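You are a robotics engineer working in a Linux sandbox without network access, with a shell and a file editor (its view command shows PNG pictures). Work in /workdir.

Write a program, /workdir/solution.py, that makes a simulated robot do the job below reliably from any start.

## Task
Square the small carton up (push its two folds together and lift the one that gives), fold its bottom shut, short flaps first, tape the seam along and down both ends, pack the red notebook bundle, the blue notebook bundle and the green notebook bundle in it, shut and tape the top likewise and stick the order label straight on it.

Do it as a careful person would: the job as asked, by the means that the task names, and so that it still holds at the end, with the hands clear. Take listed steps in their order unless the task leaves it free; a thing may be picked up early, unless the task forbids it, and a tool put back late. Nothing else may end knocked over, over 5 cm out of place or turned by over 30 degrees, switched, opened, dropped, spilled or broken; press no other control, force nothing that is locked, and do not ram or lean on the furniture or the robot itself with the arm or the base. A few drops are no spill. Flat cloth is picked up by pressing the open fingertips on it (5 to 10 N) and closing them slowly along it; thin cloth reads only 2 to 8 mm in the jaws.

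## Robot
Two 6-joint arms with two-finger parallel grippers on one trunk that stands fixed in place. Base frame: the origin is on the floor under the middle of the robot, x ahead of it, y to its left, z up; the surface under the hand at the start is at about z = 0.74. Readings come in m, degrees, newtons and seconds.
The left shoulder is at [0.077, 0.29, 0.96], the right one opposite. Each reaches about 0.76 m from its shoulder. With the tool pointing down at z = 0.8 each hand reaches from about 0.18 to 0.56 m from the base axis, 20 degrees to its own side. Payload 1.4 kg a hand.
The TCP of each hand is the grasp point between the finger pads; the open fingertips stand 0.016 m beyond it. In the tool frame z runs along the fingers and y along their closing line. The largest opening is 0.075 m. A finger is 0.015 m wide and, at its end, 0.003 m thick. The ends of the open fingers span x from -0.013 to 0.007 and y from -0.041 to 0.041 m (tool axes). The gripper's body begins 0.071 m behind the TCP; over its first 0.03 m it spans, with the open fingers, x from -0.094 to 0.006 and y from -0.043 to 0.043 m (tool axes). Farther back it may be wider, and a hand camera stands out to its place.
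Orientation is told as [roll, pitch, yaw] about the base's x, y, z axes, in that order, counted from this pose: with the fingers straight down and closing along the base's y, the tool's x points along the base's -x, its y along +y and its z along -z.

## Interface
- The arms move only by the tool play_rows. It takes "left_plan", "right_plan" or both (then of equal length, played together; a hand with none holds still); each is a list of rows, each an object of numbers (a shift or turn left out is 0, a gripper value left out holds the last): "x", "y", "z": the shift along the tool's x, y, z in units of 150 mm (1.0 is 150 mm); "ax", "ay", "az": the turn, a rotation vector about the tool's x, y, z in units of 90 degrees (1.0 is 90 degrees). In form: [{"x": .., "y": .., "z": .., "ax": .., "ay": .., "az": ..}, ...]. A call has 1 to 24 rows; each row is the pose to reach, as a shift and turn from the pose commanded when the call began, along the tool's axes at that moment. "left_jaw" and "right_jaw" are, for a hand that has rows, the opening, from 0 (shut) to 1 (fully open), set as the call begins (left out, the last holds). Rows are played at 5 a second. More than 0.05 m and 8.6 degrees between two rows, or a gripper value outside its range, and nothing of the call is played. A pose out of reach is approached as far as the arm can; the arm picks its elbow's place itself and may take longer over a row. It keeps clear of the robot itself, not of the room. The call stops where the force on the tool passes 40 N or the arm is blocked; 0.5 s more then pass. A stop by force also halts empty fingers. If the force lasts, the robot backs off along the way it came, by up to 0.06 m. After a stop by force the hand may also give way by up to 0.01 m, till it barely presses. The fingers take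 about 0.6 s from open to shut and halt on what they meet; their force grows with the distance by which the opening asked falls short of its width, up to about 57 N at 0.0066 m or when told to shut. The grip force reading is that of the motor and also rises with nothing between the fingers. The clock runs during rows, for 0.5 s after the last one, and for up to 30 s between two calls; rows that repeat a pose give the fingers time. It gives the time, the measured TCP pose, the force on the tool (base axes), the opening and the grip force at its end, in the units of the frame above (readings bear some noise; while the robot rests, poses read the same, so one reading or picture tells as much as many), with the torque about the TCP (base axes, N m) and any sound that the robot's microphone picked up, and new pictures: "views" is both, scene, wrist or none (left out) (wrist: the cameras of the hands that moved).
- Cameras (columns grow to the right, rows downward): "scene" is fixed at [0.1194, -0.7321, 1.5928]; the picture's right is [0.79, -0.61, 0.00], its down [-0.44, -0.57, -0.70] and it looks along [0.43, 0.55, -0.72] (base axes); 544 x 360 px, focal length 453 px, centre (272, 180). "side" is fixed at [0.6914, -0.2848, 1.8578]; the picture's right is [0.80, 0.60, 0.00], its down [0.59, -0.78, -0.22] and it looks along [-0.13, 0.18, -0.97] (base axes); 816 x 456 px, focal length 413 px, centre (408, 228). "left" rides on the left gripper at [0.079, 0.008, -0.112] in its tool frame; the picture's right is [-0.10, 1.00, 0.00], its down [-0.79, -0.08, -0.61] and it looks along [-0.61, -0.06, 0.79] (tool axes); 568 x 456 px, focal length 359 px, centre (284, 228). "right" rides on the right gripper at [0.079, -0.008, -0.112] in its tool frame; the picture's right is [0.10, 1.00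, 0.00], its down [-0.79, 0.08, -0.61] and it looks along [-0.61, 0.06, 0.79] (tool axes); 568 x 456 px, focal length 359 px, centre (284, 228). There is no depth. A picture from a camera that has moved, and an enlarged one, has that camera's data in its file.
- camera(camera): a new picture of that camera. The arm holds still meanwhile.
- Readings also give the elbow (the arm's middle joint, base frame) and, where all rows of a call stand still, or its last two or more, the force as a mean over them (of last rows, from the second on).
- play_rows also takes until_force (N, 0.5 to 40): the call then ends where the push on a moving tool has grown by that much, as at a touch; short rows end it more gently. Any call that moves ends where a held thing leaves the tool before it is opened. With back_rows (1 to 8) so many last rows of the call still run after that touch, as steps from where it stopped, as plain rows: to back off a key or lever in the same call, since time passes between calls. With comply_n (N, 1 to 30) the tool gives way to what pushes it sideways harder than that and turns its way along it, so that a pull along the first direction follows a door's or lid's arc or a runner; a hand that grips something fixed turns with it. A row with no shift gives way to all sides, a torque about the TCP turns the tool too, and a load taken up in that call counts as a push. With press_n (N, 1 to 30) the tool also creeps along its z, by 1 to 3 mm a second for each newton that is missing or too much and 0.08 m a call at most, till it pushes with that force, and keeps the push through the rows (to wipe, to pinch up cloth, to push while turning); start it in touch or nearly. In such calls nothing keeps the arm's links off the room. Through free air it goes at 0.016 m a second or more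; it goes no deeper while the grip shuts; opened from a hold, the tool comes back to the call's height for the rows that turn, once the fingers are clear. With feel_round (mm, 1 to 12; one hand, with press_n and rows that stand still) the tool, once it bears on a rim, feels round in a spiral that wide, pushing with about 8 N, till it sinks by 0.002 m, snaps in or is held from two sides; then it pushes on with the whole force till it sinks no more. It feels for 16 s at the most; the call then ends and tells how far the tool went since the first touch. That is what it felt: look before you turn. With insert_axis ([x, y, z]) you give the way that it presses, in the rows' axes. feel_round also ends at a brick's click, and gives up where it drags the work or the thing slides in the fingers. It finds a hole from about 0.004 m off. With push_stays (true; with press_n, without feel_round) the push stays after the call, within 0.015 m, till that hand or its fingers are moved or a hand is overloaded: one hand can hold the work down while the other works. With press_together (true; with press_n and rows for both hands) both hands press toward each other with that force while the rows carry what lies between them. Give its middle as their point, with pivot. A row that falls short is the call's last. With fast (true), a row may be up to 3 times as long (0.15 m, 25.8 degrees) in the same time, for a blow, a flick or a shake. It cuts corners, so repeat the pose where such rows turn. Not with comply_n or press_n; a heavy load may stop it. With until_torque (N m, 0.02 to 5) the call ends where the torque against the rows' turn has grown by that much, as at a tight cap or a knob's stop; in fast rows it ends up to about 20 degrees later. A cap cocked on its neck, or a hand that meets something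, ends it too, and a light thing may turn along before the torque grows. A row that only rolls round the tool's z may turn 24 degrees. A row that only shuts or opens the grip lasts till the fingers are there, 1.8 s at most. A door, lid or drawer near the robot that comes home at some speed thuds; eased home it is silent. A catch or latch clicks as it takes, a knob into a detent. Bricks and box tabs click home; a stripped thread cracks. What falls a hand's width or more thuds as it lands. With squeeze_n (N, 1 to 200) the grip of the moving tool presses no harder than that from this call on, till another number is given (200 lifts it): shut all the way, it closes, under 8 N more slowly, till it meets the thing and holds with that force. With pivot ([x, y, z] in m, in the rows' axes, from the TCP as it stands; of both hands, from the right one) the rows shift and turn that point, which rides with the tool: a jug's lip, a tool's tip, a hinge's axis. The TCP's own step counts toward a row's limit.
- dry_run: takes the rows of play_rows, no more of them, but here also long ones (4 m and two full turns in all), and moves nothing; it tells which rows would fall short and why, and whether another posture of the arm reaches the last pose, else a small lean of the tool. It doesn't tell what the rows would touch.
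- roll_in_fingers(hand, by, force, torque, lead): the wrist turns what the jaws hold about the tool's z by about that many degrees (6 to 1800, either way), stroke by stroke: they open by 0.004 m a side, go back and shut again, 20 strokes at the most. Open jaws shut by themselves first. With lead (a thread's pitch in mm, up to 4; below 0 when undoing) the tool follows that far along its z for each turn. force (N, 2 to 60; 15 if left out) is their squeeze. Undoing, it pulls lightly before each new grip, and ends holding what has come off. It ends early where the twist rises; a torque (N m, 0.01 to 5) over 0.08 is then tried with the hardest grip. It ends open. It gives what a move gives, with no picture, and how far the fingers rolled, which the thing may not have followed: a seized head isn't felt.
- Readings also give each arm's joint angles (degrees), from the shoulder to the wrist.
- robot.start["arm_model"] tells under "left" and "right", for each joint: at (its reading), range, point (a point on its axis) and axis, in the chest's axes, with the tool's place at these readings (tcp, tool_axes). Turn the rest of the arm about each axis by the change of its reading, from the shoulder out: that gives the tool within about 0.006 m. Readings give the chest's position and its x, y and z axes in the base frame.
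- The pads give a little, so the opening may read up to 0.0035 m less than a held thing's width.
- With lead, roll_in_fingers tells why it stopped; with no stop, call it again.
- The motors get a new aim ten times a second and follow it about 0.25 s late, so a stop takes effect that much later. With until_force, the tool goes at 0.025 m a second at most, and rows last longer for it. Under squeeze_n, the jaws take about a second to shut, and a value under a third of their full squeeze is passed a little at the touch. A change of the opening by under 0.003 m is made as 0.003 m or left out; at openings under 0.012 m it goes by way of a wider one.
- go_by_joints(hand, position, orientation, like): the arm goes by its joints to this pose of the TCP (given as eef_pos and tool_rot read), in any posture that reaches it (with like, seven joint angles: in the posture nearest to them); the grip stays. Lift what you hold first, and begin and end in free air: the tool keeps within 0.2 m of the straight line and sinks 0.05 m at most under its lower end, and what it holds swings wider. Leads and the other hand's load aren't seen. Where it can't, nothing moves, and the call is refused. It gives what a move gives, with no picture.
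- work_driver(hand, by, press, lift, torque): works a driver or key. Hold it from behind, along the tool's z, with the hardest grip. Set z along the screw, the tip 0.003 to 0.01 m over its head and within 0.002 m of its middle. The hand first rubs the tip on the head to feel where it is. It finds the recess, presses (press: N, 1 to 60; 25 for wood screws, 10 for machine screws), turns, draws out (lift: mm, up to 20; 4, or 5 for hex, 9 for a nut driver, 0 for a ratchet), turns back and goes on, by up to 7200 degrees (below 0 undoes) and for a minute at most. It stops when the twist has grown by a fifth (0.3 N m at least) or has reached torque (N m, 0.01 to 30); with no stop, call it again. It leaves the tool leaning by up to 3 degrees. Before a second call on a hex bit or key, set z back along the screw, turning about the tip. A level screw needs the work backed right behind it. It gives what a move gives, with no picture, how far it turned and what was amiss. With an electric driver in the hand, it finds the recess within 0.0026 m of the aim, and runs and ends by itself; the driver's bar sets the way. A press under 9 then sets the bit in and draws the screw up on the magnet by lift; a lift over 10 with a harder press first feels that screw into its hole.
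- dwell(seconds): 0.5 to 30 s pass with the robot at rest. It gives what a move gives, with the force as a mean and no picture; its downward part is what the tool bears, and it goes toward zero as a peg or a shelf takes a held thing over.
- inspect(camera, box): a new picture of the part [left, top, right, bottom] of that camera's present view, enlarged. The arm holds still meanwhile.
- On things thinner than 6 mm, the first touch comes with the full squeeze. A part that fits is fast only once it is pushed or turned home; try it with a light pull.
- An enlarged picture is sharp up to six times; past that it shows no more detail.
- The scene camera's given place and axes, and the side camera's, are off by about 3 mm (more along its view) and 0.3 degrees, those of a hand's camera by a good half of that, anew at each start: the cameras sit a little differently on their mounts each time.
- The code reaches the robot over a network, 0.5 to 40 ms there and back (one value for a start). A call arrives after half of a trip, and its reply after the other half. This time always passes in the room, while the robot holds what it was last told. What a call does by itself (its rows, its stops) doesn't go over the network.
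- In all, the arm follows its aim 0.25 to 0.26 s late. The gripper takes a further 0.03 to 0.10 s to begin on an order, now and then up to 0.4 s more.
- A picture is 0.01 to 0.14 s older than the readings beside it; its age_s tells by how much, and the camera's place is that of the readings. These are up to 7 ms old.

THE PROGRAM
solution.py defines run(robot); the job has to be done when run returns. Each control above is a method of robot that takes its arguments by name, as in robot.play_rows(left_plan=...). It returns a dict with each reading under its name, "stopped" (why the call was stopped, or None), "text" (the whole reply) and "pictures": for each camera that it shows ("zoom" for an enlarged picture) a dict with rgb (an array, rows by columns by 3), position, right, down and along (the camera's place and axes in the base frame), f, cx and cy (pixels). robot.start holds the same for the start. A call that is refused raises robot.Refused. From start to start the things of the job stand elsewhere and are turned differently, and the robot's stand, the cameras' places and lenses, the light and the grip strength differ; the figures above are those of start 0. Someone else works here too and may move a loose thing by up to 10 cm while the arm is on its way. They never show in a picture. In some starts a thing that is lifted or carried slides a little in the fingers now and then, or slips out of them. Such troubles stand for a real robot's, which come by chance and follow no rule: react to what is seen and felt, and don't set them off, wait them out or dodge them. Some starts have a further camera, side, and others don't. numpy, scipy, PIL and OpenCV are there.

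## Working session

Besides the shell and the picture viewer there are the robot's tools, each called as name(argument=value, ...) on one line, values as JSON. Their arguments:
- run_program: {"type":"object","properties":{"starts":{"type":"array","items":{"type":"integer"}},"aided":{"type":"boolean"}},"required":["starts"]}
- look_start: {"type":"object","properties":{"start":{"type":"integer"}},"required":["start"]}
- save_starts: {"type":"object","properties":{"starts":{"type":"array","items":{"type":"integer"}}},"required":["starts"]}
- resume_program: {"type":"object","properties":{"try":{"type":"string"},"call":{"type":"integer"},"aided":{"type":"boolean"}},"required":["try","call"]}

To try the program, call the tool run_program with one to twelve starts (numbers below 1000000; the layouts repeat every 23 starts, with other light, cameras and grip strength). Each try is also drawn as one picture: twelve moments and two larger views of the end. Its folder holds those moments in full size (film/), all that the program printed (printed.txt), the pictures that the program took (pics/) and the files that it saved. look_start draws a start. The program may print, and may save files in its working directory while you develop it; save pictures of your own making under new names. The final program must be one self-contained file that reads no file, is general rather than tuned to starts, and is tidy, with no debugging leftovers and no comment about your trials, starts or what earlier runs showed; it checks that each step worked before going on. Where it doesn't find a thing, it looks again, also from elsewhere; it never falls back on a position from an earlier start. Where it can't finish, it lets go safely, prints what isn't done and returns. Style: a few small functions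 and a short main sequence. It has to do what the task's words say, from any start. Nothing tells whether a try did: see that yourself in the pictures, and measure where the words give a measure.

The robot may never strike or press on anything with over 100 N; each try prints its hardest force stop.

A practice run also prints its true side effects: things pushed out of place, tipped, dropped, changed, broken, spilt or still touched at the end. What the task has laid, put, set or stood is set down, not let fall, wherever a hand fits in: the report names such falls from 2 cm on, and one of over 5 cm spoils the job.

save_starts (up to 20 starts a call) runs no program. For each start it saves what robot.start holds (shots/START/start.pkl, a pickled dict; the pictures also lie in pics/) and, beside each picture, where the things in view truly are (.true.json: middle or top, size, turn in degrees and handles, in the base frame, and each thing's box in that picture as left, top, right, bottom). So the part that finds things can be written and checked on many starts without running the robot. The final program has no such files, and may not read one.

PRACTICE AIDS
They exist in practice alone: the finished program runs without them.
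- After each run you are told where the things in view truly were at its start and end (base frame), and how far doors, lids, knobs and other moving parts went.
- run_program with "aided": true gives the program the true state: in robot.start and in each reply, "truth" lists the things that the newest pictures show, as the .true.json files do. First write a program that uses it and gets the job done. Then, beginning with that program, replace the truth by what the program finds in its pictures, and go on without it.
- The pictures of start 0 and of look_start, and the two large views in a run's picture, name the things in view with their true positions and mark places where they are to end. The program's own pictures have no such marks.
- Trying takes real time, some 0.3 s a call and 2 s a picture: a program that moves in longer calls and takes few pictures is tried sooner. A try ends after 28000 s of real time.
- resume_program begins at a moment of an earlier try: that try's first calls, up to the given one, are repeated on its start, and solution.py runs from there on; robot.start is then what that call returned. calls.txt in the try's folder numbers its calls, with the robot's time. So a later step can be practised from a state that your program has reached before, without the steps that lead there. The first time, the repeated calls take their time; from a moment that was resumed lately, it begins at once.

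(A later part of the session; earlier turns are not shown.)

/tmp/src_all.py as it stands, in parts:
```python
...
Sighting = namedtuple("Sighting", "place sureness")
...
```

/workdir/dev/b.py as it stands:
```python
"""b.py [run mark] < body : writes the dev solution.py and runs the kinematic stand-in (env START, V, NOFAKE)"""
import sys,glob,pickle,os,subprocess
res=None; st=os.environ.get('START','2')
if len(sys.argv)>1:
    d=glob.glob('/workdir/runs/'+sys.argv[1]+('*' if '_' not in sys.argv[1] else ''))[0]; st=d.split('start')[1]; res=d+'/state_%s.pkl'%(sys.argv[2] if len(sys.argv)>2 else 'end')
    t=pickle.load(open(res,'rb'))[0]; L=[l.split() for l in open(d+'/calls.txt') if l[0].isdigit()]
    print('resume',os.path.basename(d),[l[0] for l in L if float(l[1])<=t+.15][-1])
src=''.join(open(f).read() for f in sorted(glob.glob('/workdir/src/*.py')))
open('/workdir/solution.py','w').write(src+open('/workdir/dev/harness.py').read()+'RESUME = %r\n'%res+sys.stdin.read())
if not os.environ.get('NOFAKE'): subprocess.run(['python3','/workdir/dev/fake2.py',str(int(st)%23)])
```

```bash
cd /workdir && cat dev/harness.py dev/sum.sh dev/tl.sh dev/fl.py; cat /tmp/body.py
```

```text
# ======== dev harness ========
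import pickle, glob, os, sys, traceback
np.set_printoptions(precision=3, suppress=True, linewidth=170)
class Tap:
    """passes calls on, keeps the last reply and the truth"""
    def __init__(s, robot): s.r = robot; s.start = robot.start; s.Refused = robot.Refused; s.last = robot.start; s.truth = {}; s.eat(robot.start)
    def eat(s, r):
        s.last = r; s.fresh = r.get('truth') or []; s.time = r.get('time', vars(s).get('time', 0))
        for t in s.fresh: s.truth[t['name']] = t
        if 'time' in r: vars(s).setdefault('hist', []).append((s.time, [f.name for f in traceback.extract_stack() if 'solution' in f.filename][2:-2], s.fresh, {k: v for k, v in r.items() if k.startswith(('left_', 'right_', 'heard'))}))
        for k in r:
            if 'reach' in k or 'leant' in k or (k == 'heard' and set(str(r[k])) - set('rip, ')) or 'stopped in' in k: print('  NOTE %.0f' % s.time, k[:24], str(r[k])[:150], r.get('stopped'))
    def __getattr__(s, k):
        def call(**kw): r = getattr(s.r, k)(**kw); s.eat(r); return r
        return call
    def __reduce__(s): return (str, ('robot',))
def hinges(T): return ' '.join(''.join(w[0] if w != 'back' else 'k' for w in t['name'].split()[2:]) + '=%d' % t['now'] for t in sorted(T, key=lambda t: t['name']) if 'now' in t and abs(t['now']) > 2.9 and 'right wall' not in t['name'] and 'back wall' not in t['name'])
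def tr(name): return TAP.truth.get(name)
def true_carton():
    T = {t['name']: t for t in TAP.fresh}
    for a, b in (('small carton left wall', 'small carton right wall'), ('small carton', 'small carton back wall')):
        if a in T and b in T: return (np.array(T[a]['centre']) + T[b]['centre']) / 2
def now(tag='', hands=''):
    t = next((t for t in TAP.fresh if t['name'] == 'small carton'), None)
    print(tag, hinges(TAP.fresh), true_carton(), t and (t['yaw'] + 90, t['tilt']), *['%s %s e%s F%s' % (h[0], JOB.hands[h].now.p, ((JOB.hands[h].now.p - JOB.hands[h].aim.p) * 1e3).round(), JOB.hands[h].force.round()) for h in SIDE if h[0] in hands])
def snap(P, rad=.2, cam='side'):
    v = JOB.eyes.view(cam, JOB.eyes.fixed[cam]); m, k = v.pixels(np.array(P)), v.f * rad / norm(P - v.pose.p)
    TAP.inspect(camera=cam, box=np.clip([m - k, m + k], 0, v.light.shape[::-1]).astype(int).ravel().tolist())
def run(robot):
    global TAP, JOB
    TAP = Tap(robot)
    if RESUME:
        JOB = loadjob(RESUME); JOB.hands.robot = JOB.eyes.robot = TAP
    else: JOB = Job(TAP)
    out = sys.stdout; real = type(robot).__name__ != 'Fake'
    if real: sys.stdout = open('log.txt', 'w', buffering=1)
    try: body(JOB)
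    except Exception as e:
        for f in {out, sys.stdout}: print('FAILED', repr(e), [f.name for f in traceback.extract_tb(e.__traceback__)][2:], traceback.extract_tb(e.__traceback__)[-1].lineno, file=f)
    mark('end'); sys.stdout = out
    if real: pickle.dump(TAP.hist, open('hist.pkl', 'wb'))
def steps(job, first=0, last=99):
    for k, (step, _) in list(enumerate(STEPS))[first:last + 1]: print('==', k, step.__name__, '%.0f' % TAP.time); mark(str(k)); step(job)
def freeze(o):
    if isinstance(o, (Pose, Stance)): return {'__c': type(o).__name__, 'v': tuple(o)}
    if isinstance(o, (Tap, View)): return None
    if type(o).__name__ in ('Job', 'Hands', 'Eyes', 'Arm', 'View'): return {'__c': type(o).__name__, 'v': {k: freeze(v) for k, v in vars(o).items() if not (k == 'hands' and type(o).__name__ == 'Eyes')}}
    if isinstance(o, dict): return {k: freeze(v) for k, v in o.items()}
    return type(o)(map(freeze, o)) if type(o) in (list, tuple) else o
def thaw(o):
    if isinstance(o, dict) and '__c' in o:
        if o['__c'] in ('Pose', 'Stance'): return globals()[o['__c']](*o['v'])
        x = object.__new__(globals()[o['__c']]); vars(x).update(thaw(o['v'])); return x
    if isinstance(o, dict): return {k: thaw(v) for k, v in o.items()}
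    return type(o)(map(thaw, o)) if type(o) in (list, tuple) else o
def mark(name):
    thaw(pickle.loads(pickle.dumps(freeze(JOB))))
    if type(TAP.r).__name__ != 'Fake' and not os.path.exists('state_%s.pkl' % name): pickle.dump((TAP.time, freeze(JOB)), open('state_%s.pkl' % name, 'wb'))
def loadjob(f):
    job = thaw(pickle.load(open(f, 'rb'))[1]); job.eyes.hands = job.hands; return job
# --
def log(*a): now(' '.join('%.4g' % x if isinstance(x, float) else str(x) for x in a), os.environ.get('HANDS', 'lr'))
def spy(name, tell):
    f = globals()[name]
    def g(*a, **k): r = f(*a, **k); print(' ', name, '%.0fs' % TAP.time, *tell(r, *a)); return r
    globals()[name] = g
Arm.adrift = False
def pp(P): return '(%.3f %.3f %.1f)' % (*P.p[:2], P.yaw)
spy('seek', lambda r, *a: (a[2], pp(r)))
spy('sight_gun', lambda r, *a: ('%.2f' % r[1],))
spy('fit_carton', lambda r, *a: (r[0], '%.2f' % r[1]))
spy('fit_flat', lambda r, *a: r)
spy('calibrate', lambda r, *a: r)
spy('find_carton', lambda r, *a: (pp(JOB.carton), 'skew %.1f' % JOB.skew, r, 'true', true_carton(), [t['yaw'] + 90 for t in TAP.fresh if t['name'] == 'small carton'], hinges(TAP.fresh)))
def obstacles(job): return {k: v for k, v in dict(feeder=(job.label, FEEDER), gun=(job.gun, GUN_ROLL), **{c: (p, BUNDLE) for c, p in job.bundles.items()}).items() if v[0] is not None}
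def true_gun(G):
    t = tr('red tape gun')
    def mk(x): return Pose(G.p + x[:3], rot(x[3:], 57.3) @ G.R)
    def res(x):
        P = mk(x); a = P.R[:, 0]
        return np.r_[(P.at([-.137, .06, 0]) - t['centre']) * 1e3, (P.at([-.23, .0435, 0]) - t['handles'][0]) * 1e3, np.degrees(np.arccos(P.R[2, 2])) - t['tilt'], 57 * (a[1] * cos(t['yaw']) - a[0] * sin(t['yaw'])), x[3:] * 30]
    return mk(least_squares(res, np.zeros(6)).x)
def true_frame():
    T = {t['name']: t for t in TAP.fresh}; c = true_carton()
    if c is None: return None
    if 'small carton left wall' in T and 'small carton right wall' in T: y = unit(np.subtract(T['small carton left wall']['centre'], T['small carton right wall']['centre']))
    else: y = rot(Z, T['small carton']['yaw']) @ X
    y = y * np.sign(y[1]); x = unit(np.cross(y, Z)); return Pose(c + .058 * np.cross(x, y), np.column_stack([x, y, np.cross(x, y)]))
def true_lid(lid):
    F = true_frame(); return F and 'true %.0f %.1f' % (1e3 * lid.local(F.p)[0], F.yaw - lid.yaw)
def gunrep(tag, lid, pic=False):
    arm = JOB.hands.right; G = arm.now._replace(R=arm.now.R @ gun_grip(.19, 20, 180).R.T)
    if pic: snap(G.p, .12, pic)
    T = true_gun(G @ Pose(-GUN_ROLLER)) @ Pose(GUN_ROLLER) if any(t['name'] == 'red tape gun' for t in TAP.fresh) else G; c = true_carton()
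    print(tag, 'aim', (lid.local(arm.aim.p) * 1e3).round(), 'read', (lid.local(G.p) * 1e3).round(), 'true', (lid.local(T.p) * 1e3).round(), 'n', (T.R[:, 2] @ lid.R).round(2), 'lean %.0f' % np.degrees(np.arctan2(T.R[2, 1], -T.R[2, 0])), 'c', c is not None and (lid.local(c) * 1e3).round(), 'REL', true_frame() and (true_frame().local(T.p) * 1e3).round(), hinges(TAP.fresh), JOB.hands.heard); JOB.hands.heard = ''
def tgun(t):
    def mk(x,R): return Pose(np.array(t['centre'])+x[:3],rot(x[3:],57.3)@R)@Pose(-np.array([-.137,.06,0]))
    def res(x,R):
        P=mk(x,R); a=P.R[:,0]; h=abs(P.R[2])@[.307,.125,.058]
        return np.r_[x[:3]*1e3,(P.at([-.23,.0435,0])-t['handles'][0])*1e3,np.degrees(np.arccos(np.clip(P.R[2,2],-1,1)))-t['tilt'],57*(a[1]*cos(t['yaw'])-a[0]*sin(t['yaw'])),(h-np.ptp(t['foot_top_z']))*500 if 'foot_top_z' in t else 0,1e3*min(0,P.at(GUN_ROLL)[:,2].min()-.737)]
    S=[(least_squares(res,np.r_[0,0,0,.01,.01,.01],args=(R,),x_scale=[.001]*3+[.1]*3),R) for R in [rot(Z,t['yaw'])@rot(Y,np.degrees(np.arcsin(unit(np.subtract(t['handles'][0],t['centre']))[2])))@rot(X,a*np.clip(t['tilt'],3,177)) for a in (1,-1)]]
    s,R=min(S,key=lambda s:s[0].cost); return mk(s.x,R)
def gunlog(tag):
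    JOB.eyes.take('right'); TAP.camera(camera='scene'); t = tr('red tape gun'); G = tgun(t); arm = JOB.hands.right
    print(tag, 'tcp in gun', (G.local(arm.tool(arm.q).p) * 1e3).round(), 'x', G.R[:, 0].round(2), 'z', G.R[:, 2].round(2), 'nose', G.at(GUN_ROLLER), 'w', arm.width, 'e', ((arm.now.p - arm.aim.p) * 1e3).round(), JOB.hands.heard); JOB.hands.heard = ''
def drop_gun(job, f):
    hands, arm = job.hands, job.hands.right; lid = job.lid
    take_gun(job, job.gun @ TAPING_GRIP); arm.carry(FINGERTIP + TAPING_GRIP.local(GUN_ROLLER), arm.weight, arm.weight_at)
    W = gun_way(job, lid) + [rolling(lid, -END - 0.02, -0.058, 2)]
    if f > 6: W = W[:-1] + [rolling(lid, END + 0.05, 0.04, 15), rolling(lid, 0.05, 0.05, 10), rolling(lid @ Pose(-0.1 * X), -END - 0.035, 0.04, 8)][::-1]
    hands.go(right=W[:int(f) + 1] + [W[int(f)].toward(W[int(f) + 1], f % 1)])
    arm.weight = 0; hands.grip('right', WIDE); arm.carry(); raise Slipped()
SQ = 7
def gunerr(r, *a):
    if not tr('red tape gun'): return ()
    G = tgun(tr('red tape gun')); return 'true mid', G.at(GUN_MIDDLE), '%.0f' % G.yaw, G.R[2].round(2), 'tail err', ((r.at(GUN_TAIL) - G.at(GUN_TAIL)) * 1e3).round(), '%.0f deg' % norm(rotvec(r.R.T @ G.R))
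spy('find_gun', gunerr)
#!/bin/bash
# sum.sh runnumber [extra regex]: notes of each start
for d in /workdir/runs/$1_*; do echo "## ${d##*start} $(grep '^==' $d/log.txt | tail -1 | cut -c4-)"; grep -E "^tape|NOTE|slipped|missed|FAILED${2:+|$2}" $d/log.txt | grep -v 'heard snap' | sed -E 's/(rip,? ?)+//g; s/ (kbf|lw|lbf)=.*//; s/ None.*//; s/  +/ /g' | cut -c1-${W:-170}; done
#!/bin/bash
grep -hE "^(${2:-pic|seam|wall|over|land|top|far|edge|cut|tape})|NOTE|FAIL" /workdir/runs/$1*/log.txt | sed -E 's/ ?[kflr][bt]f=-?[0-9]+//g; s/ lw=..//; s/ n \[.*\] lean/ lean/; s/  +/ /g; s/\.([] ])/\1/g' | cut -c1-${W:-140}
"""fl.py runs... : summary of flap shutting"""
import sys,glob,re
for r in sys.argv[1:]:
  for d in sorted(glob.glob('/workdir/runs/%s_*'%r)):
    try: L=open(d+'/log.txt').read().split('\n')
    except: continue
    out=None
    for l in L:
        w=l.split(' ')[0]
        def c(): 
            m=re.search(r'\[ ?([-\d.]+) +([-\d.]+) +([-\d.]+) *\] \(([-\d.]+)',l); return [float(x) for x in m.groups()] if m else [0]*4
        def hin(ks): return '/'.join((re.search(k+tb+r'f=(-?\d+)',l) or [0,'0'])[1] for k in ks)
        def err(h): 
            m=re.search(' '+h+r' \[.*?\] e\[(.*?)\]',l); return ','.join('%d'%float(x) for x in m[1].split())
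        if w=='short': c0=c(); tb='b' if c0[2]>.85 else 't'; out='%s %s'%(d.split('/')[-1],tb); n=0; bk,fr=('k','f') if tb=='b' else ('f','k')
        if out and w in('trap','out','front','shut'):
            if w=='out':
                n+=1
                if n>1: continue
            out+=' | %s %s (%d,%d,%d)'%(w[0],hin({'trap':bk+'lr','out':bk+'l','front':fr,'shut':bk}[w]),*[round(1e3*(a-b)) for a,b in zip(c()[:2],c0)],c()[3]-c0[3])
            if w=='out': out+=' e'+err('l')
            if w=='front': out+=' e'+err('r')
        if out and 'find_carton' in l: print(out,'|',hin(bk+fr)); out=None
def body(job): steps(job)
```

```bash
cd /workdir && cat >> dev/stubs.py <<'E'
def fit_seam(view,lid): return Sighting(lid,1.)
def band_edges(view,m,*a): return np.zeros(len(m))
E
time python3 dev/b.py < /tmp/body.py | tail -30 | cut -c1-200
```

```text
fake 2 t=831
    relaxed right square_up>open_flat>bend_past_square 6.22 [1195] [-37.  33.  70.  85.  47. -17.]
    relaxed right stand_upside_down>tip_over>roll_carton 8.26 [1224] [-16.  25.  75.  85.  57. -14.]
    relaxed right stand_upside_down>tip_over>expect_carton>carton_views>look 4.12 [518] [-16.  23.  76.  85.  58. -16.]
    relaxed right shut_flaps>fold_long_flaps 4.64 [1406] [ -10.   18.  120.   22.    8. -115.]
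    relaxed right tape_bottom>tape>move_carton>turn_carton 13.3 [1273] [ -6.  57.  24.  78.  30. -55.]
    relaxed right tape_bottom>tape>move_carton>turn_carton>expect_carton>carton_views>look 8.72 [518] [ -7.  56.  24.  80.  31. -55.]
    gun table tape_bottom>tape>bring_gun -17.5 [1460] 
    carton right tape_bottom>tape>bring_gun -8.9 [1460] 
    carton right tape_bottom>tape>lay_gun_down 19.3 [1491] 
    relaxed right stand_upright>tip_over>roll_carton 4.2 [1214] [-21.  57.  48.  85.  57. -23.]
    relaxed left pack_bundles>pack 8.87 [1648] [  3.  31.  51.  85.  82. -59.]
    relaxed right tape_top>tape>move_carton>turn_carton 7.48 [1273] [ -6.  65.  24.  81.  31. -64.]
    gun table tape_top>tape>bring_gun -17.5 [1460] 
    carton right tape_top>tape>bring_gun -8.89 [1460] 
    carton right tape_top>tape>lay_gun_down 19.3 [1491] 
    feeder left label_carton>take_label 9.76 [1694] 
real	0m16.166s
user	0m16.073s
sys	0m0.080s
```

run_program(starts=[118,123,129,120,124,125,126,127], aided=true)

```text
start 118: the program ran to its end; ended at 1727 s after 1057 calls; force stops 0; side effects: none; picture: runs/084_start118/film.png
truly, at the start (base frame, m): small carton middle [0.455, -0.178, 0.742], turned -93.0 degrees; notebook bundle middle [0.375, 0.051, 0.786], turned -70.0 degrees; small carton inside top [0.406, -0.175, 0.823], turned -93.0 degrees; notebook bundle middle [0.306, 0.208, 0.786], turned 155.0 degrees; notebook bundle middle [0.445, 0.23, 0.786], turned -161.0 degrees; order label middle [0.584, 0.155, 0.815], turned -55.0 degrees; small carton left bottom flap middle [0.365, -0.143, 0.748], turned to 0.0 degrees (shut 90.0, open 0.0); small carton front bottom flap middle [0.359, -0.173, 0.742], turned to 0.0 degrees (shut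 90.0, open 0.0); small carton left wall middle [0.457, -0.147, 0.748], turned to 2.0 degrees (shut 90.0, open 0.0); small carton back bottom flap middle [0.352, -0.333, 0.751], turned to 0.0 degrees (shut 90.0, open 0.0); small carton right bottom flap middle [0.355, -0.363, 0.745], turned to -0.0 degrees (shut 90.0, open 0.0); small carton back wall middle [0.448, -0.337, 0.751], turned to 178.0 degrees (shut 90.0, open 0.0); small carton left top flap middle [0.549, -0.152, 0.748], turned to 0.0 degrees (shut 90.0, open 0.0); small carton front top flap middle [0.552, -0.182, 0.742], turned to 0.0 degrees (shut 90.0, open 0.0); small carton right wall middle [0.447, -0.368, 0.745], turned to 2.0 degrees (shut 90.0, open 0.0); label feeder middle [0.605, 0.17, 0.777], turned -55.0 degrees
truly, at the end (base frame, m): small carton middle [0.489, -0.223, 0.797], turned -79.0 degrees; notebook bundle middle [0.42, -0.294, 0.793], turned -80.0 degrees; small carton inside top [0.409, -0.239, 0.748], turned -79.0 degrees; notebook bundle middle [0.406, -0.24, 0.79], turned 103.0 degrees; notebook bundle middle [0.396, -0.189, 0.793], turned -79.0 degrees; order label middle [0.584, 0.155, 0.815], turned -55.0 degrees; small carton left top flap middle [0.397, -0.171, 0.849], turned to 89.9 degrees (shut 90.0, open 0.0); small carton right top flap middle [0.422, -0.311, 0.849], turned to 89.9 degrees (shut 90.0, open 0.0); small carton left wall middle [0.388, -0.132, 0.797], turned to 88.4 degrees (shut 90.0, open 0.0); small carton back top flap middle [0.369, -0.251, 0.853], turned to 90.2 degrees (shut 90.0, open 0.0); small carton front top flap middle [0.449, -0.231, 0.853], turned to 90.2 degrees (shut 90.0, open 0.0); small carton right wall middle [0.431, -0.351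, 0.797], turned to 88.4 degrees (shut 90.0, open 0.0); small carton back wall middle [0.329, -0.259, 0.797], turned to 91.6 degrees (shut 90.0, open 0.0); small carton left bottom flap middle [0.397, -0.171, 0.745], turned to 89.7 degrees (shut 90.0, open 0.0); red tape gun middle [0.356, -0.649, 0.769], turned 17.0 degrees; small carton back bottom flap middle [0.369, -0.251, 0.742], turned to 90.0 degrees (shut 90.0, open 0.0)
truly, parts that move: small carton left bottom flap turns from 90 (shut) to 0 (open) degrees: 0 at the start, -0.3 to 114.2 on the way, 89.7 at the end; small carton front bottom flap turns from 90 (shut) to 0 (open) degrees: 0 at the start, 0 to 90.3 on the way, 90 at the end; small carton left wall turns from 90 (shut) to 0 (open) degrees: 2 at the start, 2 to 135 on the way, 88.4 at the end; small carton back bottom flap turns from 90 (shut) to 0 (open) degrees: 0 at the start, 0 to 90.3 on the way, 90 at the end; small carton right bottom flap turns from 90 (shut) to 0 (open) degrees: -0 at the start, -0.3 to 114.9 on the way, 89.7 at the end; small carton back wall turns from 90 (shut) to 0 (open) degrees: 178 at the start, 45 to 178 on the way, 91.6 at the end; small carton left top flap turns from 90 (shut) to 0 (open) degrees: 0 at the start, 0 to 95.5 on the way, 89.9 at the end; small carton front top flap turns from 90 (shut) to 0 (open) degrees: 0 at the start, -0.4 to 90.3 on the way, 90.2 at the end
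FAILED Failed('the tape does not hold') ['steps', 'tape_top', 'tape'] 1614

start 123: the program ran to its end; ended at 1043 s after 674 calls; force stops 0; side effects: none; picture: runs/084_start123/film.png
truly, at the start (base frame, m): small carton middle [0.432, -0.101, 0.742], turned -98.0 degrees; notebook bundle middle [0.52, 0.083, 0.786], turned 98.0 degrees; small carton inside top [0.383, -0.094, 0.823], turned -98.0 degrees; notebook bundle middle [0.449, 0.367, 0.786], turned 124.0 degrees; notebook bundle middle [0.48, 0.21, 0.786], turned -33.0 degrees; order label middle [0.661, 0.195, 0.815], turned -80.0 degrees; small carton left bottom flap middle [0.344, -0.059, 0.748], turned to 0.0 degrees (shut 90.0, open 0.0); small carton front bottom flap middle [0.337, -0.088, 0.742], turned to 0.0 degrees (shut 90.0, open 0.0); small carton back bottom flap middle [0.315, -0.246, 0.751], turned to 0.0 degrees (shut 90.0, open 0.0); small carton left wall middle [0.436, -0.071, 0.748], turned to 2.0 degrees (shut 90.0, open 0.0); small carton back wall middle [0.41, -0.259, 0.751], turned to 178.0 degrees (shut 90.0, open 0.0); small carton left top flap middle [0.528, -0.084, 0.748], turned to 0.0 degrees (shut 90.0, open 0.0); small carton front top flap middle [0.527, -0.114, 0.742], turned to 0.0 degrees (shut 90.0, open 0.0); small carton back top flap middle [0.506, -0.273, 0.751], turned to 0.0 degrees (shut 90.0, open 0.0)
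truly, at the end (base frame, m): small carton middle [0.493, -0.219, 0.797], turned -78.0 degrees; notebook bundle middle [0.42, -0.29, 0.793], turned 101.0 degrees; small carton inside top [0.413, -0.236, 0.748], turned -78.0 degrees; notebook bundle middle [0.405, -0.237, 0.79], turned 105.0 degrees; notebook bundle middle [0.392, -0.184, 0.793], turned -80.0 degrees; order label middle [0.452, -0.235, 0.855], turned -167.0 degrees; small carton right top flap middle [0.427, -0.308, 0.849], turned to 89.9 degrees (shut 90.0, open 0.0); small carton back top flap middle [0.374, -0.249, 0.853], turned to 90.1 degrees (shut 90.0, open 0.0); small carton right wall middle [0.437, -0.348, 0.797], turned to 88.4 degrees (shut 90.0, open 0.0); small carton back wall middle [0.334, -0.257, 0.797], turned to 91.6 degrees (shut 90.0, open 0.0); small carton front top flap middle [0.453, -0.228, 0.853], turned to 90.2 degrees (shut 90.0, open 0.0); small carton left top flap middle [0.4, -0.168, 0.849], turned to 89.9 degrees (shut 90.0, open 0.0); small carton back bottom flap middle [0.374, -0.249, 0.742], turned to 90.0 degrees (shut 90.0, open 0.0); red tape gun middle [0.546, -0.511, 0.769], turned -6.0 degrees; small carton front bottom flap middle [0.453, -0.228, 0.742], turned to 90.0 degrees (shut 90.0, open 0.0); small carton left wall middle [0.39, -0.129, 0.797], turned to 88.4 degrees (shut 90.0, open 0.0)
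truly, parts that move: small carton left bottom flap turns from 90 (shut) to 0 (open) degrees: 0 at the start, 0 to 114.1 on the way, 89.7 at the end; small carton front bottom flap turns from 90 (shut) to 0 (open) degrees: 0 at the start, 0 to 90.3 on the way, 90 at the end; small carton back bottom flap turns from 90 (shut) to 0 (open) degrees: 0 at the start, 0 to 90.3 on the way, 90 at the end; small carton left wall turns from 90 (shut) to 0 (open) degrees: 2 at the start, 2 to 135 on the way, 88.4 at the end; small carton back wall turns from 90 (shut) to 0 (open) degrees: 178 at the start, 45 to 178 on the way, 91.6 at the end; small carton left top flap turns from 90 (shut) to 0 (open) degrees: 0 at the start, -0.2 to 95.6 on the way, 89.9 at the end; small carton front top flap turns from 90 (shut) to 0 (open) degrees: 0 at the start, -2.4 to 90.3 on the way, 90.2 at the end; small carton back top flap turns from 90 (shut) to 0 (open) degrees: 0 at the start, -5.7 to 90.3 on the way, 90.1 at the end

start 129: the program ran to its end; ended at 399 s after 262 calls; force stops 0; side effects: order carton left top is still touched; order carton back bottom is still touched; picture: runs/084_start129/film.png
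truly, at the start (base frame, m): small carton middle [0.506, -0.133, 0.742], turned -69.0 degrees; notebook bundle middle [0.481, 0.057, 0.786], turned -80.0 degrees; small carton inside top [0.46, -0.15, 0.823], turned -69.0 degrees; notebook bundle middle [0.51, 0.155, 0.786], turned -96.0 degrees; notebook bundle middle [0.504, 0.302, 0.786], turned 67.0 degrees; order label middle [0.777, 0.134, 0.815], turned -112.0 degrees; small carton left bottom flap middle [0.409, -0.137, 0.748], turned to 0.0 degrees (shut 90.0, open 0.0); small carton front bottom flap middle [0.416, -0.167, 0.742], turned to 0.0 degrees (shut 90.0, open 0.0); small carton left wall middle [0.495, -0.104, 0.748], turned to 2.0 degrees (shut 90.0, open 0.0); small carton back bottom flap middle [0.473, -0.316, 0.751], turned to 0.0 degrees (shut 90.0, open 0.0); small carton left top flap middle [0.582, -0.072, 0.748], turned to 0.0 degrees (shut 90.0, open 0.0); small carton front top flap middle [0.596, -0.098, 0.742], turned to 0.0 degrees (shut 90.0, open 0.0); small carton back wall middle [0.563, -0.282, 0.751], turned to 178.0 degrees (shut 90.0, open 0.0)
truly, at the end (base frame, m): small carton middle [0.203, 0.005, 0.907], turned -63.0 degrees; notebook bundle middle [0.432, 0.324, 0.786], turned -124.0 degrees; small carton inside top [0.275, 0.016, 0.969], turned -63.0 degrees; notebook bundle middle [0.565, 0.243, 0.786], turned -136.0 degrees; notebook bundle middle [0.522, 0.333, 0.786], turned 68.0 degrees; order label middle [0.777, 0.134, 0.815], turned -112.0 degrees; small carton back bottom flap middle [0.289, 0.1, 1.056], turned to -15.8 degrees (shut 90.0, open 0.0); small carton left bottom flap middle [0.208, 0.118, 1.054], turned to 26.6 degrees (shut 90.0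, open 0.0); small carton right bottom flap middle [0.294, -0.063, 0.981], turned to -9.5 degrees (shut 90.0, open 0.0); small carton back wall middle [0.282, 0.134, 0.968], turned to 53.4 degrees (shut 90.0, open 0.0); small carton front bottom flap middle [0.189, -0.038, 0.991], turned to -16.6 degrees (shut 90.0, open 0.0); small carton left wall middle [0.195, 0.162, 0.977], turned to 126.6 degrees (shut 90.0, open 0.0); small carton right wall middle [0.291, -0.023, 0.898], turned to 126.6 degrees (shut 90.0, open 0.0); small carton back top flap middle [0.283, 0.172, 0.879], turned to 4.2 degrees (shut 90.0, open 0.0); small carton left top flap middle [0.197, 0.2, 0.892], turned to -0.6 degrees (shut 90.0, open 0.0); small carton front top flap middle [0.207, 0.045, 0.819], turned to 1.3 degrees (shut 90.0, open 0.0)
truly, parts that move: small carton left bottom flap turns from 90 (shut) to 0 (open) degrees: 0 at the start, 0 to 64.1 on the way, 26.6 at the end; small carton front bottom flap turns from 90 (shut) to 0 (open) degrees: 0 at the start, -34.1 to 0 on the way, -16.6 at the end; small carton left wall turns from 90 (shut) to 0 (open) degrees: 2 at the start, 2 to 135 on the way, 126.6 at the end; small carton back bottom flap turns from 90 (shut) to 0 (open) degrees: 0 at the start, -16.2 to 35.4 on the way, -15.8 at the end; small carton left top flap turns from 90 (shut) to 0 (open) degrees: 0 at the start, -0.6 to 1.5 on the way, -0.6 at the end; small carton front top flap turns from 90 (shut) to 0 (open) degrees: 0 at the start, -10.3 to 11 on the way, 1.3 at the end; small carton back wall turns from 90 (shut) to 0 (open) degrees: 178 at the start, 45 to 178 on the way, 53.4 at the end; small carton back top flap turns from 90 (shut) to 0 (open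) degrees: 0 at the start, 0 to 8.3 on the way, 4.2 at the end
FAILED Failed('the carton does not stand as it should') ['steps', 'shut_flaps', 'expect_carton'] 1099

start 120: the program ran to its end; ended at 1461 s after 920 calls; force stops 0; side effects: none; picture: runs/084_start120/film.png
truly, at the start (base frame, m): small carton middle [0.47, -0.159, 0.742], turned -86.0 degrees; notebook bundle middle [0.351, 0.031, 0.786], turned 10.0 degrees; small carton inside top [0.421, -0.162, 0.823], turned -86.0 degrees; notebook bundle middle [0.39, 0.181, 0.786], turned -175.0 degrees; notebook bundle middle [0.502, 0.194, 0.786], turned -68.0 degrees; order label middle [0.552, 0.049, 0.815], turned -72.0 degrees; small carton left bottom flap middle [0.376, -0.135, 0.748], turned to 0.0 degrees (shut 90.0, open 0.0); small carton front bottom flap middle [0.374, -0.166, 0.742], turned to 0.0 degrees (shut 90.0, open 0.0); small carton left wall middle [0.468, -0.129, 0.748], turned to 2.0 degrees (shut 90.0, open 0.0); small carton back bottom flap middle [0.385, -0.325, 0.751], turned to 0.0 degrees (shut 90.0, open 0.0); small carton back wall middle [0.482, -0.318, 0.751], turned to 178.0 degrees (shut 90.0, open 0.0); small carton left top flap middle [0.56, -0.122, 0.748], turned to 0.0 degrees (shut 90.0, open 0.0); small carton front top flap middle [0.566, -0.152, 0.742], turned to 0.0 degrees (shut 90.0, open 0.0); label feeder middle [0.576, 0.057, 0.777], turned -72.0 degrees; small carton back top flap middle [0.578, -0.311, 0.751], turned to 0.0 degrees (shut 90.0, open 0.0)
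truly, at the end (base frame, m): small carton middle [0.489, -0.246, 0.797], turned -75.0 degrees; notebook bundle middle [0.419, -0.319, 0.793], turned 103.0 degrees; small carton inside top [0.41, -0.267, 0.748], turned -75.0 degrees; notebook bundle middle [0.401, -0.268, 0.79], turned -75.0 degrees; notebook bundle middle [0.387, -0.215, 0.793], turned -77.0 degrees; order label middle [0.552, 0.049, 0.815], turned -72.0 degrees; small carton left top flap middle [0.393, -0.2, 0.849], turned to 89.9 degrees (shut 90.0, open 0.0); small carton left wall middle [0.381, -0.16, 0.797], turned to 88.5 degrees (shut 90.0, open 0.0); small carton right top flap middle [0.428, -0.338, 0.849], turned to 89.9 degrees (shut 90.0, open 0.0); small carton back top flap middle [0.371, -0.281, 0.853], turned to 90.2 degrees (shut 90.0, open 0.0); small carton front top flap middle [0.449, -0.256, 0.853], turned to 90.2 degrees (shut 90.0, open 0.0); small carton right wall middle [0.439, -0.377, 0.797], turned to 88.5 degrees (shut 90.0, open 0.0); small carton back wall middle [0.332, -0.291, 0.797], turned to 91.5 degrees (shut 90.0, open 0.0); small carton left bottom flap middle [0.393, -0.2, 0.745], turned to 89.7 degrees (shut 90.0, open 0.0); red tape gun middle [0.343, -0.648, 0.769], turned 21.0 degrees; small carton back bottom flap middle [0.371, -0.281, 0.742], turned to 90.0 degrees (shut 90.0, open 0.0)
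truly, parts that move: small carton left bottom flap turns from 90 (shut) to 0 (open) degrees: 0 at the start, 0 to 116.1 on the way, 89.7 at the end; small carton front bottom flap turns from 90 (shut) to 0 (open) degrees: 0 at the start, -0.7 to 90.3 on the way, 90 at the end; small carton left wall turns from 90 (shut) to 0 (open) degrees: 2 at the start, 2 to 135 on the way, 88.5 at the end; small carton back bottom flap turns from 90 (shut) to 0 (open) degrees: 0 at the start, -0.1 to 90.3 on the way, 90 at the end; small carton back wall turns from 90 (shut) to 0 (open) degrees: 178 at the start, 45 to 178 on the way, 91.5 at the end; small carton left top flap turns from 90 (shut) to 0 (open) degrees: 0 at the start, -1.3 to 95.6 on the way, 89.9 at the end; small carton front top flap turns from 90 (shut) to 0 (open) degrees: 0 at the start, -0.2 to 90.3 on the way, 90.2 at the end; small carton back top flap turns from 90 (shut) to 0 (open) degrees: 0 at the start, -4.3 to 90.3 on the way, 90.2 at the end
FAILED Failed('the tape does not hold') ['steps', 'tape_top', 'tape'] 1614

start 124: the program ran to its end; ended at 1624 s after 1024 calls; force stops 0; side effects: none; picture: runs/084_start124/film.png
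truly, at the start (base frame, m): small carton middle [0.466, -0.25, 0.742], turned -96.0 degrees; notebook bundle middle [0.414, -0.061, 0.786], turned 62.0 degrees; small carton inside top [0.416, -0.245, 0.823], turned -96.0 degrees; notebook bundle middle [0.405, 0.032, 0.786], turned -90.0 degrees; notebook bundle middle [0.529, 0.142, 0.786], turned 141.0 degrees; order label middle [0.619, -0.046, 0.815], turned -78.0 degrees; small carton left bottom flap middle [0.377, -0.211, 0.748], turned to 0.0 degrees (shut 90.0, open 0.0); small carton front bottom flap middle [0.37, -0.241, 0.742], turned to 0.0 degrees (shut 90.0, open 0.0); small carton back bottom flap middle [0.354, -0.4, 0.751], turned to 0.0 degrees (shut 90.0, open 0.0); small carton left wall middle [0.469, -0.22, 0.748], turned to 2.0 degrees (shut 90.0, open 0.0); small carton back wall middle [0.45, -0.409, 0.751], turned to 178.0 degrees (shut 90.0, open 0.0); small carton left top flap middle [0.561, -0.229, 0.748], turned to 0.0 degrees (shut 90.0, open 0.0); small carton front top flap middle [0.562, -0.259, 0.742], turned to 0.0 degrees (shut 90.0, open 0.0); small carton back top flap middle [0.546, -0.418, 0.751], turned to 0.0 degrees (shut 90.0, open 0.0); label feeder middle [0.644, -0.041, 0.777], turned -78.0 degrees
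truly, at the end (base frame, m): small carton middle [0.493, -0.327, 0.797], turned -77.0 degrees; notebook bundle middle [0.428, -0.403, 0.793], turned 103.0 degrees; small carton inside top [0.413, -0.346, 0.748], turned -77.0 degrees; notebook bundle middle [0.409, -0.35, 0.79], turned -75.0 degrees; notebook bundle middle [0.398, -0.299, 0.793], turned 102.0 degrees; order label middle [0.619, -0.046, 0.815], turned -78.0 degrees; small carton left top flap middle [0.398, -0.279, 0.849], turned to 89.9 degrees (shut 90.0, open 0.0); small carton right top flap middle [0.429, -0.418, 0.849], turned to 89.9 degrees (shut 90.0, open 0.0); small carton left wall middle [0.388, -0.239, 0.797], turned to 88.5 degrees (shut 90.0, open 0.0); small carton back top flap middle [0.374, -0.36, 0.853], turned to 90.1 degrees (shut 90.0, open 0.0); small carton front top flap middle [0.453, -0.337, 0.853], turned to 90.2 degrees (shut 90.0, open 0.0); red tape gun middle [0.366, -0.63, 0.769], turned 20.0 degrees; small carton right wall middle [0.439, -0.457, 0.797], turned to 88.5 degrees (shut 90.0, open 0.0); small carton back wall middle [0.334, -0.369, 0.797], turned to 91.5 degrees (shut 90.0, open 0.0); small carton left bottom flap middle [0.398, -0.279, 0.745], turned to 89.7 degrees (shut 90.0, open 0.0); small carton back bottom flap middle [0.374, -0.36, 0.742], turned to 90.0 degrees (shut 90.0, open 0.0)
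truly, parts that move: small carton left bottom flap turns from 90 (shut) to 0 (open) degrees: 0 at the start, 0 to 114.5 on the way, 89.7 at the end; small carton front bottom flap turns from 90 (shut) to 0 (open) degrees: 0 at the start, 0 to 90.3 on the way, 90 at the end; small carton back bottom flap turns from 90 (shut) to 0 (open) degrees: 0 at the start, 0 to 90.3 on the way, 90 at the end; small carton left wall turns from 90 (shut) to 0 (open) degrees: 2 at the start, 2 to 135 on the way, 88.5 at the end; small carton back wall turns from 90 (shut) to 0 (open) degrees: 178 at the start, 45 to 178 on the way, 91.5 at the end; small carton left top flap turns from 90 (shut) to 0 (open) degrees: 0 at the start, -0.6 to 95.5 on the way, 89.9 at the end; small carton front top flap turns from 90 (shut) to 0 (open) degrees: 0 at the start, 0 to 90.3 on the way, 90.2 at the end; small carton back top flap turns from 90 (shut) to 0 (open) degrees: 0 at the start, -4.6 to 90.3 on the way, 90.1 at the end
FAILED Failed('the tape does not hold') ['steps', 'tape_top', 'tape'] 1614

start 125: the program ran to its end; ended at 1429 s after 883 calls; force stops 0; side effects: none; picture: runs/084_start125/film.png
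truly, at the start (base frame, m): small carton middle [0.405, -0.08, 0.742], turned -93.0 degrees; notebook bundle middle [0.443, 0.116, 0.786], turned -144.0 degrees; small carton inside top [0.355, -0.077, 0.823], turned -93.0 degrees; notebook bundle middle [0.373, 0.278, 0.786], turned 148.0 degrees; notebook bundle middle [0.512, 0.34, 0.786], turned 164.0 degrees; order label middle [0.628, 0.189, 0.815], turned -105.0 degrees; small carton left bottom flap middle [0.314, -0.045, 0.748], turned to 0.0 degrees (shut 90.0, open 0.0); small carton front bottom flap middle [0.309, -0.075, 0.742], turned to 0.0 degrees (shut 90.0, open 0.0); small carton left wall middle [0.406, -0.05, 0.748], turned to 2.0 degrees (shut 90.0, open 0.0); small carton back bottom flap middle [0.301, -0.235, 0.751], turned to 0.0 degrees (shut 90.0, open 0.0); small carton back wall middle [0.397, -0.239, 0.751], turned to 178.0 degrees (shut 90.0, open 0.0); small carton left top flap middle [0.499, -0.054, 0.748], turned to 0.0 degrees (shut 90.0, open 0.0); small carton front top flap middle [0.501, -0.084, 0.742], turned to 0.0 degrees (shut 90.0, open 0.0); small carton back top flap middle [0.494, -0.244, 0.751], turned to 0.0 degrees (shut 90.0, open 0.0); label feeder middle [0.653, 0.182, 0.777], turned -105.0 degrees
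truly, at the end (base frame, m): small carton middle [0.497, -0.222, 0.797], turned -79.0 degrees; notebook bundle middle [0.423, -0.291, 0.793], turned -81.0 degrees; small carton inside top [0.417, -0.238, 0.748], turned -79.0 degrees; notebook bundle middle [0.412, -0.238, 0.79], turned 102.0 degrees; notebook bundle middle [0.403, -0.185, 0.793], turned 99.0 degrees; order label middle [0.628, 0.189, 0.815], turned -105.0 degrees; small carton left top flap middle [0.404, -0.17, 0.849], turned to 89.9 degrees (shut 90.0, open 0.0); small carton right top flap middle [0.43, -0.31, 0.849], turned to 89.9 degrees (shut 90.0, open 0.0); small carton left wall middle [0.395, -0.13, 0.797], turned to 88.4 degrees (shut 90.0, open 0.0); small carton back top flap middle [0.377, -0.25, 0.853], turned to 90.2 degrees (shut 90.0, open 0.0); small carton front top flap middle [0.457, -0.229, 0.853], turned to 90.2 degrees (shut 90.0, open 0.0); small carton right wall middle [0.439, -0.349, 0.797], turned to 88.4 degrees (shut 90.0, open 0.0); small carton back wall middle [0.338, -0.258, 0.797], turned to 91.6 degrees (shut 90.0, open 0.0); red tape gun middle [0.34, -0.642, 0.769], turned 23.0 degrees; small carton left bottom flap middle [0.404, -0.17, 0.745], turned to 89.7 degrees (shut 90.0, open 0.0); small carton back bottom flap middle [0.377, -0.25, 0.742], turned to 90.0 degrees (shut 90.0, open 0.0)
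truly, parts that move: small carton left bottom flap turns from 90 (shut) to 0 (open) degrees: 0 at the start, -0.2 to 113.4 on the way, 89.7 at the end; small carton front bottom flap turns from 90 (shut) to 0 (open) degrees: 0 at the start, -0.1 to 90.3 on the way, 90 at the end; small carton left wall turns from 90 (shut) to 0 (open) degrees: 2 at the start, 2 to 135 on the way, 88.4 at the end; small carton back bottom flap turns from 90 (shut) to 0 (open) degrees: 0 at the start, -0.1 to 90.3 on the way, 90 at the end; small carton back wall turns from 90 (shut) to 0 (open) degrees: 178 at the start, 45 to 178 on the way, 91.6 at the end; small carton left top flap turns from 90 (shut) to 0 (open) degrees: 0 at the start, -0.5 to 95.5 on the way, 89.9 at the end; small carton front top flap turns from 90 (shut) to 0 (open) degrees: 0 at the start, -0.1 to 90.3 on the way, 90.2 at the end; small carton back top flap turns from 90 (shut) to 0 (open) degrees: 0 at the start, -4.9 to 90.3 on the way, 90.2 at the end
FAILED Failed('the tape does not hold') ['steps', 'tape_top', 'tape'] 1614

start 126: the program ran to its end; ended at 1072 s after 664 calls; force stops 0; side effects: none; picture: runs/084_start126/film.png
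truly, at the start (base frame, m): small carton middle [0.381, -0.064, 0.742], turned -76.0 degrees; notebook bundle middle [0.402, 0.173, 0.786], turned 180.0 degrees; small carton inside top [0.333, -0.076, 0.823], turned -76.0 degrees; notebook bundle middle [0.354, 0.381, 0.786], turned -167.0 degrees; notebook bundle middle [0.509, 0.358, 0.786], turned -87.0 degrees; order label middle [0.538, 0.211, 0.815], turned -115.0 degrees; small carton left bottom flap middle [0.284, -0.058, 0.748], turned to 0.0 degrees (shut 90.0, open 0.0); small carton front bottom flap middle [0.287, -0.088, 0.742], turned to 0.0 degrees (shut 90.0, open 0.0); small carton left wall middle [0.373, -0.035, 0.748], turned to 2.0 degrees (shut 90.0, open 0.0); small carton back bottom flap middle [0.326, -0.243, 0.751], turned to 0.0 degrees (shut 90.0, open 0.0); small carton left top flap middle [0.463, -0.013, 0.748], turned to 0.0 degrees (shut 90.0, open 0.0); small carton front top flap middle [0.474, -0.041, 0.742], turned to 0.0 degrees (shut 90.0, open 0.0); label feeder middle [0.562, 0.199, 0.777], turned -115.0 degrees; small carton back wall middle [0.42, -0.219, 0.751], turned to 178.0 degrees (shut 90.0, open 0.0); small carton right bottom flap middle [0.337, -0.271, 0.745], turned to -0.0 degrees (shut 90.0, open 0.0); small carton right wall middle [0.427, -0.249, 0.745], turned to 2.0 degrees (shut 90.0, open 0.0)
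truly, at the end (base frame, m): small carton middle [0.492, -0.226, 0.797], turned -78.0 degrees; notebook bundle middle [0.422, -0.294, 0.793], turned -79.0 degrees; small carton inside top [0.412, -0.243, 0.748], turned -78.0 degrees; notebook bundle middle [0.406, -0.241, 0.79], turned 101.0 degrees; notebook bundle middle [0.395, -0.188, 0.793], turned -80.0 degrees; order label middle [0.444, -0.239, 0.855], turned -169.0 degrees; small carton right top flap middle [0.426, -0.315, 0.849], turned to 89.8 degrees (shut 90.0, open 0.0); small carton back top flap middle [0.373, -0.256, 0.853], turned to 90.1 degrees (shut 90.0, open 0.0); small carton right wall middle [0.435, -0.355, 0.797], turned to 88.4 degrees (shut 90.0, open 0.0); small carton back wall middle [0.333, -0.264, 0.797], turned to 91.6 degrees (shut 90.0, open 0.0); small carton front top flap middle [0.452, -0.235, 0.853], turned to 90.1 degrees (shut 90.0, open 0.0); red tape gun middle [0.467, -0.485, 0.769], turned 12.0 degrees; small carton left top flap middle [0.399, -0.176, 0.849], turned to 89.8 degrees (shut 90.0, open 0.0); small carton back bottom flap middle [0.373, -0.256, 0.742], turned to 90.0 degrees (shut 90.0, open 0.0); label feeder middle [0.562, 0.199, 0.777], turned -115.0 degrees; small carton front bottom flap middle [0.452, -0.235, 0.742], turned to 90.0 degrees (shut 90.0, open 0.0)
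truly, parts that move: small carton left bottom flap turns from 90 (shut) to 0 (open) degrees: 0 at the start, 0 to 115.5 on the way, 89.7 at the end; small carton front bottom flap turns from 90 (shut) to 0 (open) degrees: 0 at the start, 0 to 90.3 on the way, 90 at the end; small carton left wall turns from 90 (shut) to 0 (open) degrees: 2 at the start, 2 to 135 on the way, 88.4 at the end; small carton back bottom flap turns from 90 (shut) to 0 (open) degrees: 0 at the start, 0 to 90.3 on the way, 90 at the end; small carton left top flap turns from 90 (shut) to 0 (open) degrees: 0 at the start, -1.5 to 95.7 on the way, 89.8 at the end; small carton front top flap turns from 90 (shut) to 0 (open) degrees: 0 at the start, -0.5 to 90.3 on the way, 90.1 at the end; small carton back wall turns from 90 (shut) to 0 (open) degrees: 178 at the start, 45 to 178 on the way, 91.6 at the end; small carton right bottom flap turns from 90 (shut) to 0 (open) degrees: -0 at the start, -0 to 113.3 on the way, 89.7 at the end

start 127: the program ran to its end; ended at 1460 s after 925 calls; force stops 0; side effects: none; picture: runs/084_start127/film.png
truly, at the start (base frame, m): notebook bundle middle [0.382, 0.005, 0.786], turned -102.0 degrees; small carton inside top [0.487, -0.179, 0.823], turned -89.0 degrees; notebook bundle middle [0.506, 0.082, 0.786], turned -162.0 degrees; notebook bundle middle [0.45, 0.294, 0.786], turned -147.0 degrees; order label middle [0.637, 0.086, 0.815], turned -83.0 degrees; small carton left bottom flap middle [0.443, -0.15, 0.748], turned to 0.0 degrees (shut 90.0, open 0.0); small carton front bottom flap middle [0.44, -0.18, 0.742], turned to 0.0 degrees (shut 90.0, open 0.0); small carton left wall middle [0.536, -0.148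, 0.748], turned to 2.0 degrees (shut 90.0, open 0.0); small carton back bottom flap middle [0.442, -0.34, 0.751], turned to 0.0 degrees (shut 90.0, open 0.0); small carton right bottom flap middle [0.447, -0.37, 0.745], turned to -0.0 degrees (shut 90.0, open 0.0); label feeder middle [0.662, 0.089, 0.777], turned -83.0 degrees; small carton back wall middle [0.539, -0.338, 0.751], turned to 178.0 degrees (shut 90.0, open 0.0)
truly, at the end (base frame, m): small carton middle [0.489, -0.22, 0.797], turned -77.0 degrees; notebook bundle middle [0.423, -0.287, 0.793], turned -78.0 degrees; notebook bundle middle [0.41, -0.234, 0.79], turned -78.0 degrees; notebook bundle middle [0.394, -0.184, 0.793], turned -79.0 degrees; order label middle [0.637, 0.086, 0.815], turned -83.0 degrees; small carton left top flap middle [0.395, -0.17, 0.849], turned to 89.9 degrees (shut 90.0, open 0.0); small carton right top flap middle [0.425, -0.31, 0.849], turned to 90.0 degrees (shut 90.0, open 0.0); small carton left wall middle [0.385, -0.131, 0.797], turned to 88.3 degrees (shut 90.0, open 0.0); small carton back top flap middle [0.37, -0.251, 0.853], turned to 90.2 degrees (shut 90.0, open 0.0); small carton front top flap middle [0.45, -0.229, 0.853], turned to 90.2 degrees (shut 90.0, open 0.0); small carton right wall middle [0.435, -0.349, 0.797], turned to 88.3 degrees (shut 90.0, open 0.0); small carton back wall middle [0.331, -0.26, 0.797], turned to 91.7 degrees (shut 90.0, open 0.0); red tape gun middle [0.346, -0.64, 0.769], turned 25.0 degrees; small carton left bottom flap middle [0.395, -0.17, 0.745], turned to 89.7 degrees (shut 90.0, open 0.0); small carton back bottom flap middle [0.37, -0.251, 0.742], turned to 90.0 degrees (shut 90.0, open 0.0); small carton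 front bottom flap middle [0.45, -0.229, 0.742], turned to 90.0 degrees (shut 90.0, open 0.0)
truly, parts that move: small carton left bottom flap turns from 90 (shut) to 0 (open) degrees: 0 at the start, -0.4 to 114.2 on the way, 89.7 at the end; small carton front bottom flap turns from 90 (shut) to 0 (open) degrees: 0 at the start, 0 to 90.3 on the way, 90 at the end; small carton left wall turns from 90 (shut) to 0 (open) degrees: 2 at the start, 2 to 135 on the way, 88.3 at the end; small carton back bottom flap turns from 90 (shut) to 0 (open) degrees: 0 at the start, 0 to 90.3 on the way, 90 at the end; small carton right bottom flap turns from 90 (shut) to 0 (open) degrees: -0 at the start, -0.1 to 116.4 on the way, 89.7 at the end; small carton back wall turns from 90 (shut) to 0 (open) degrees: 178 at the start, 45 to 178 on the way, 91.7 at the end; small carton right wall turns from 90 (shut) to 0 (open) degrees: 2 at the start, 2 to 135 on the way, 88.3 at the end; small carton back top flap turns from 90 (shut) to 0 (open) degrees: 0 at the start, -4.4 to 90.3 on the way, 90.2 at the end
FAILED Failed('the tape does not hold') ['steps', 'tape_top', 'tape'] 1614
```

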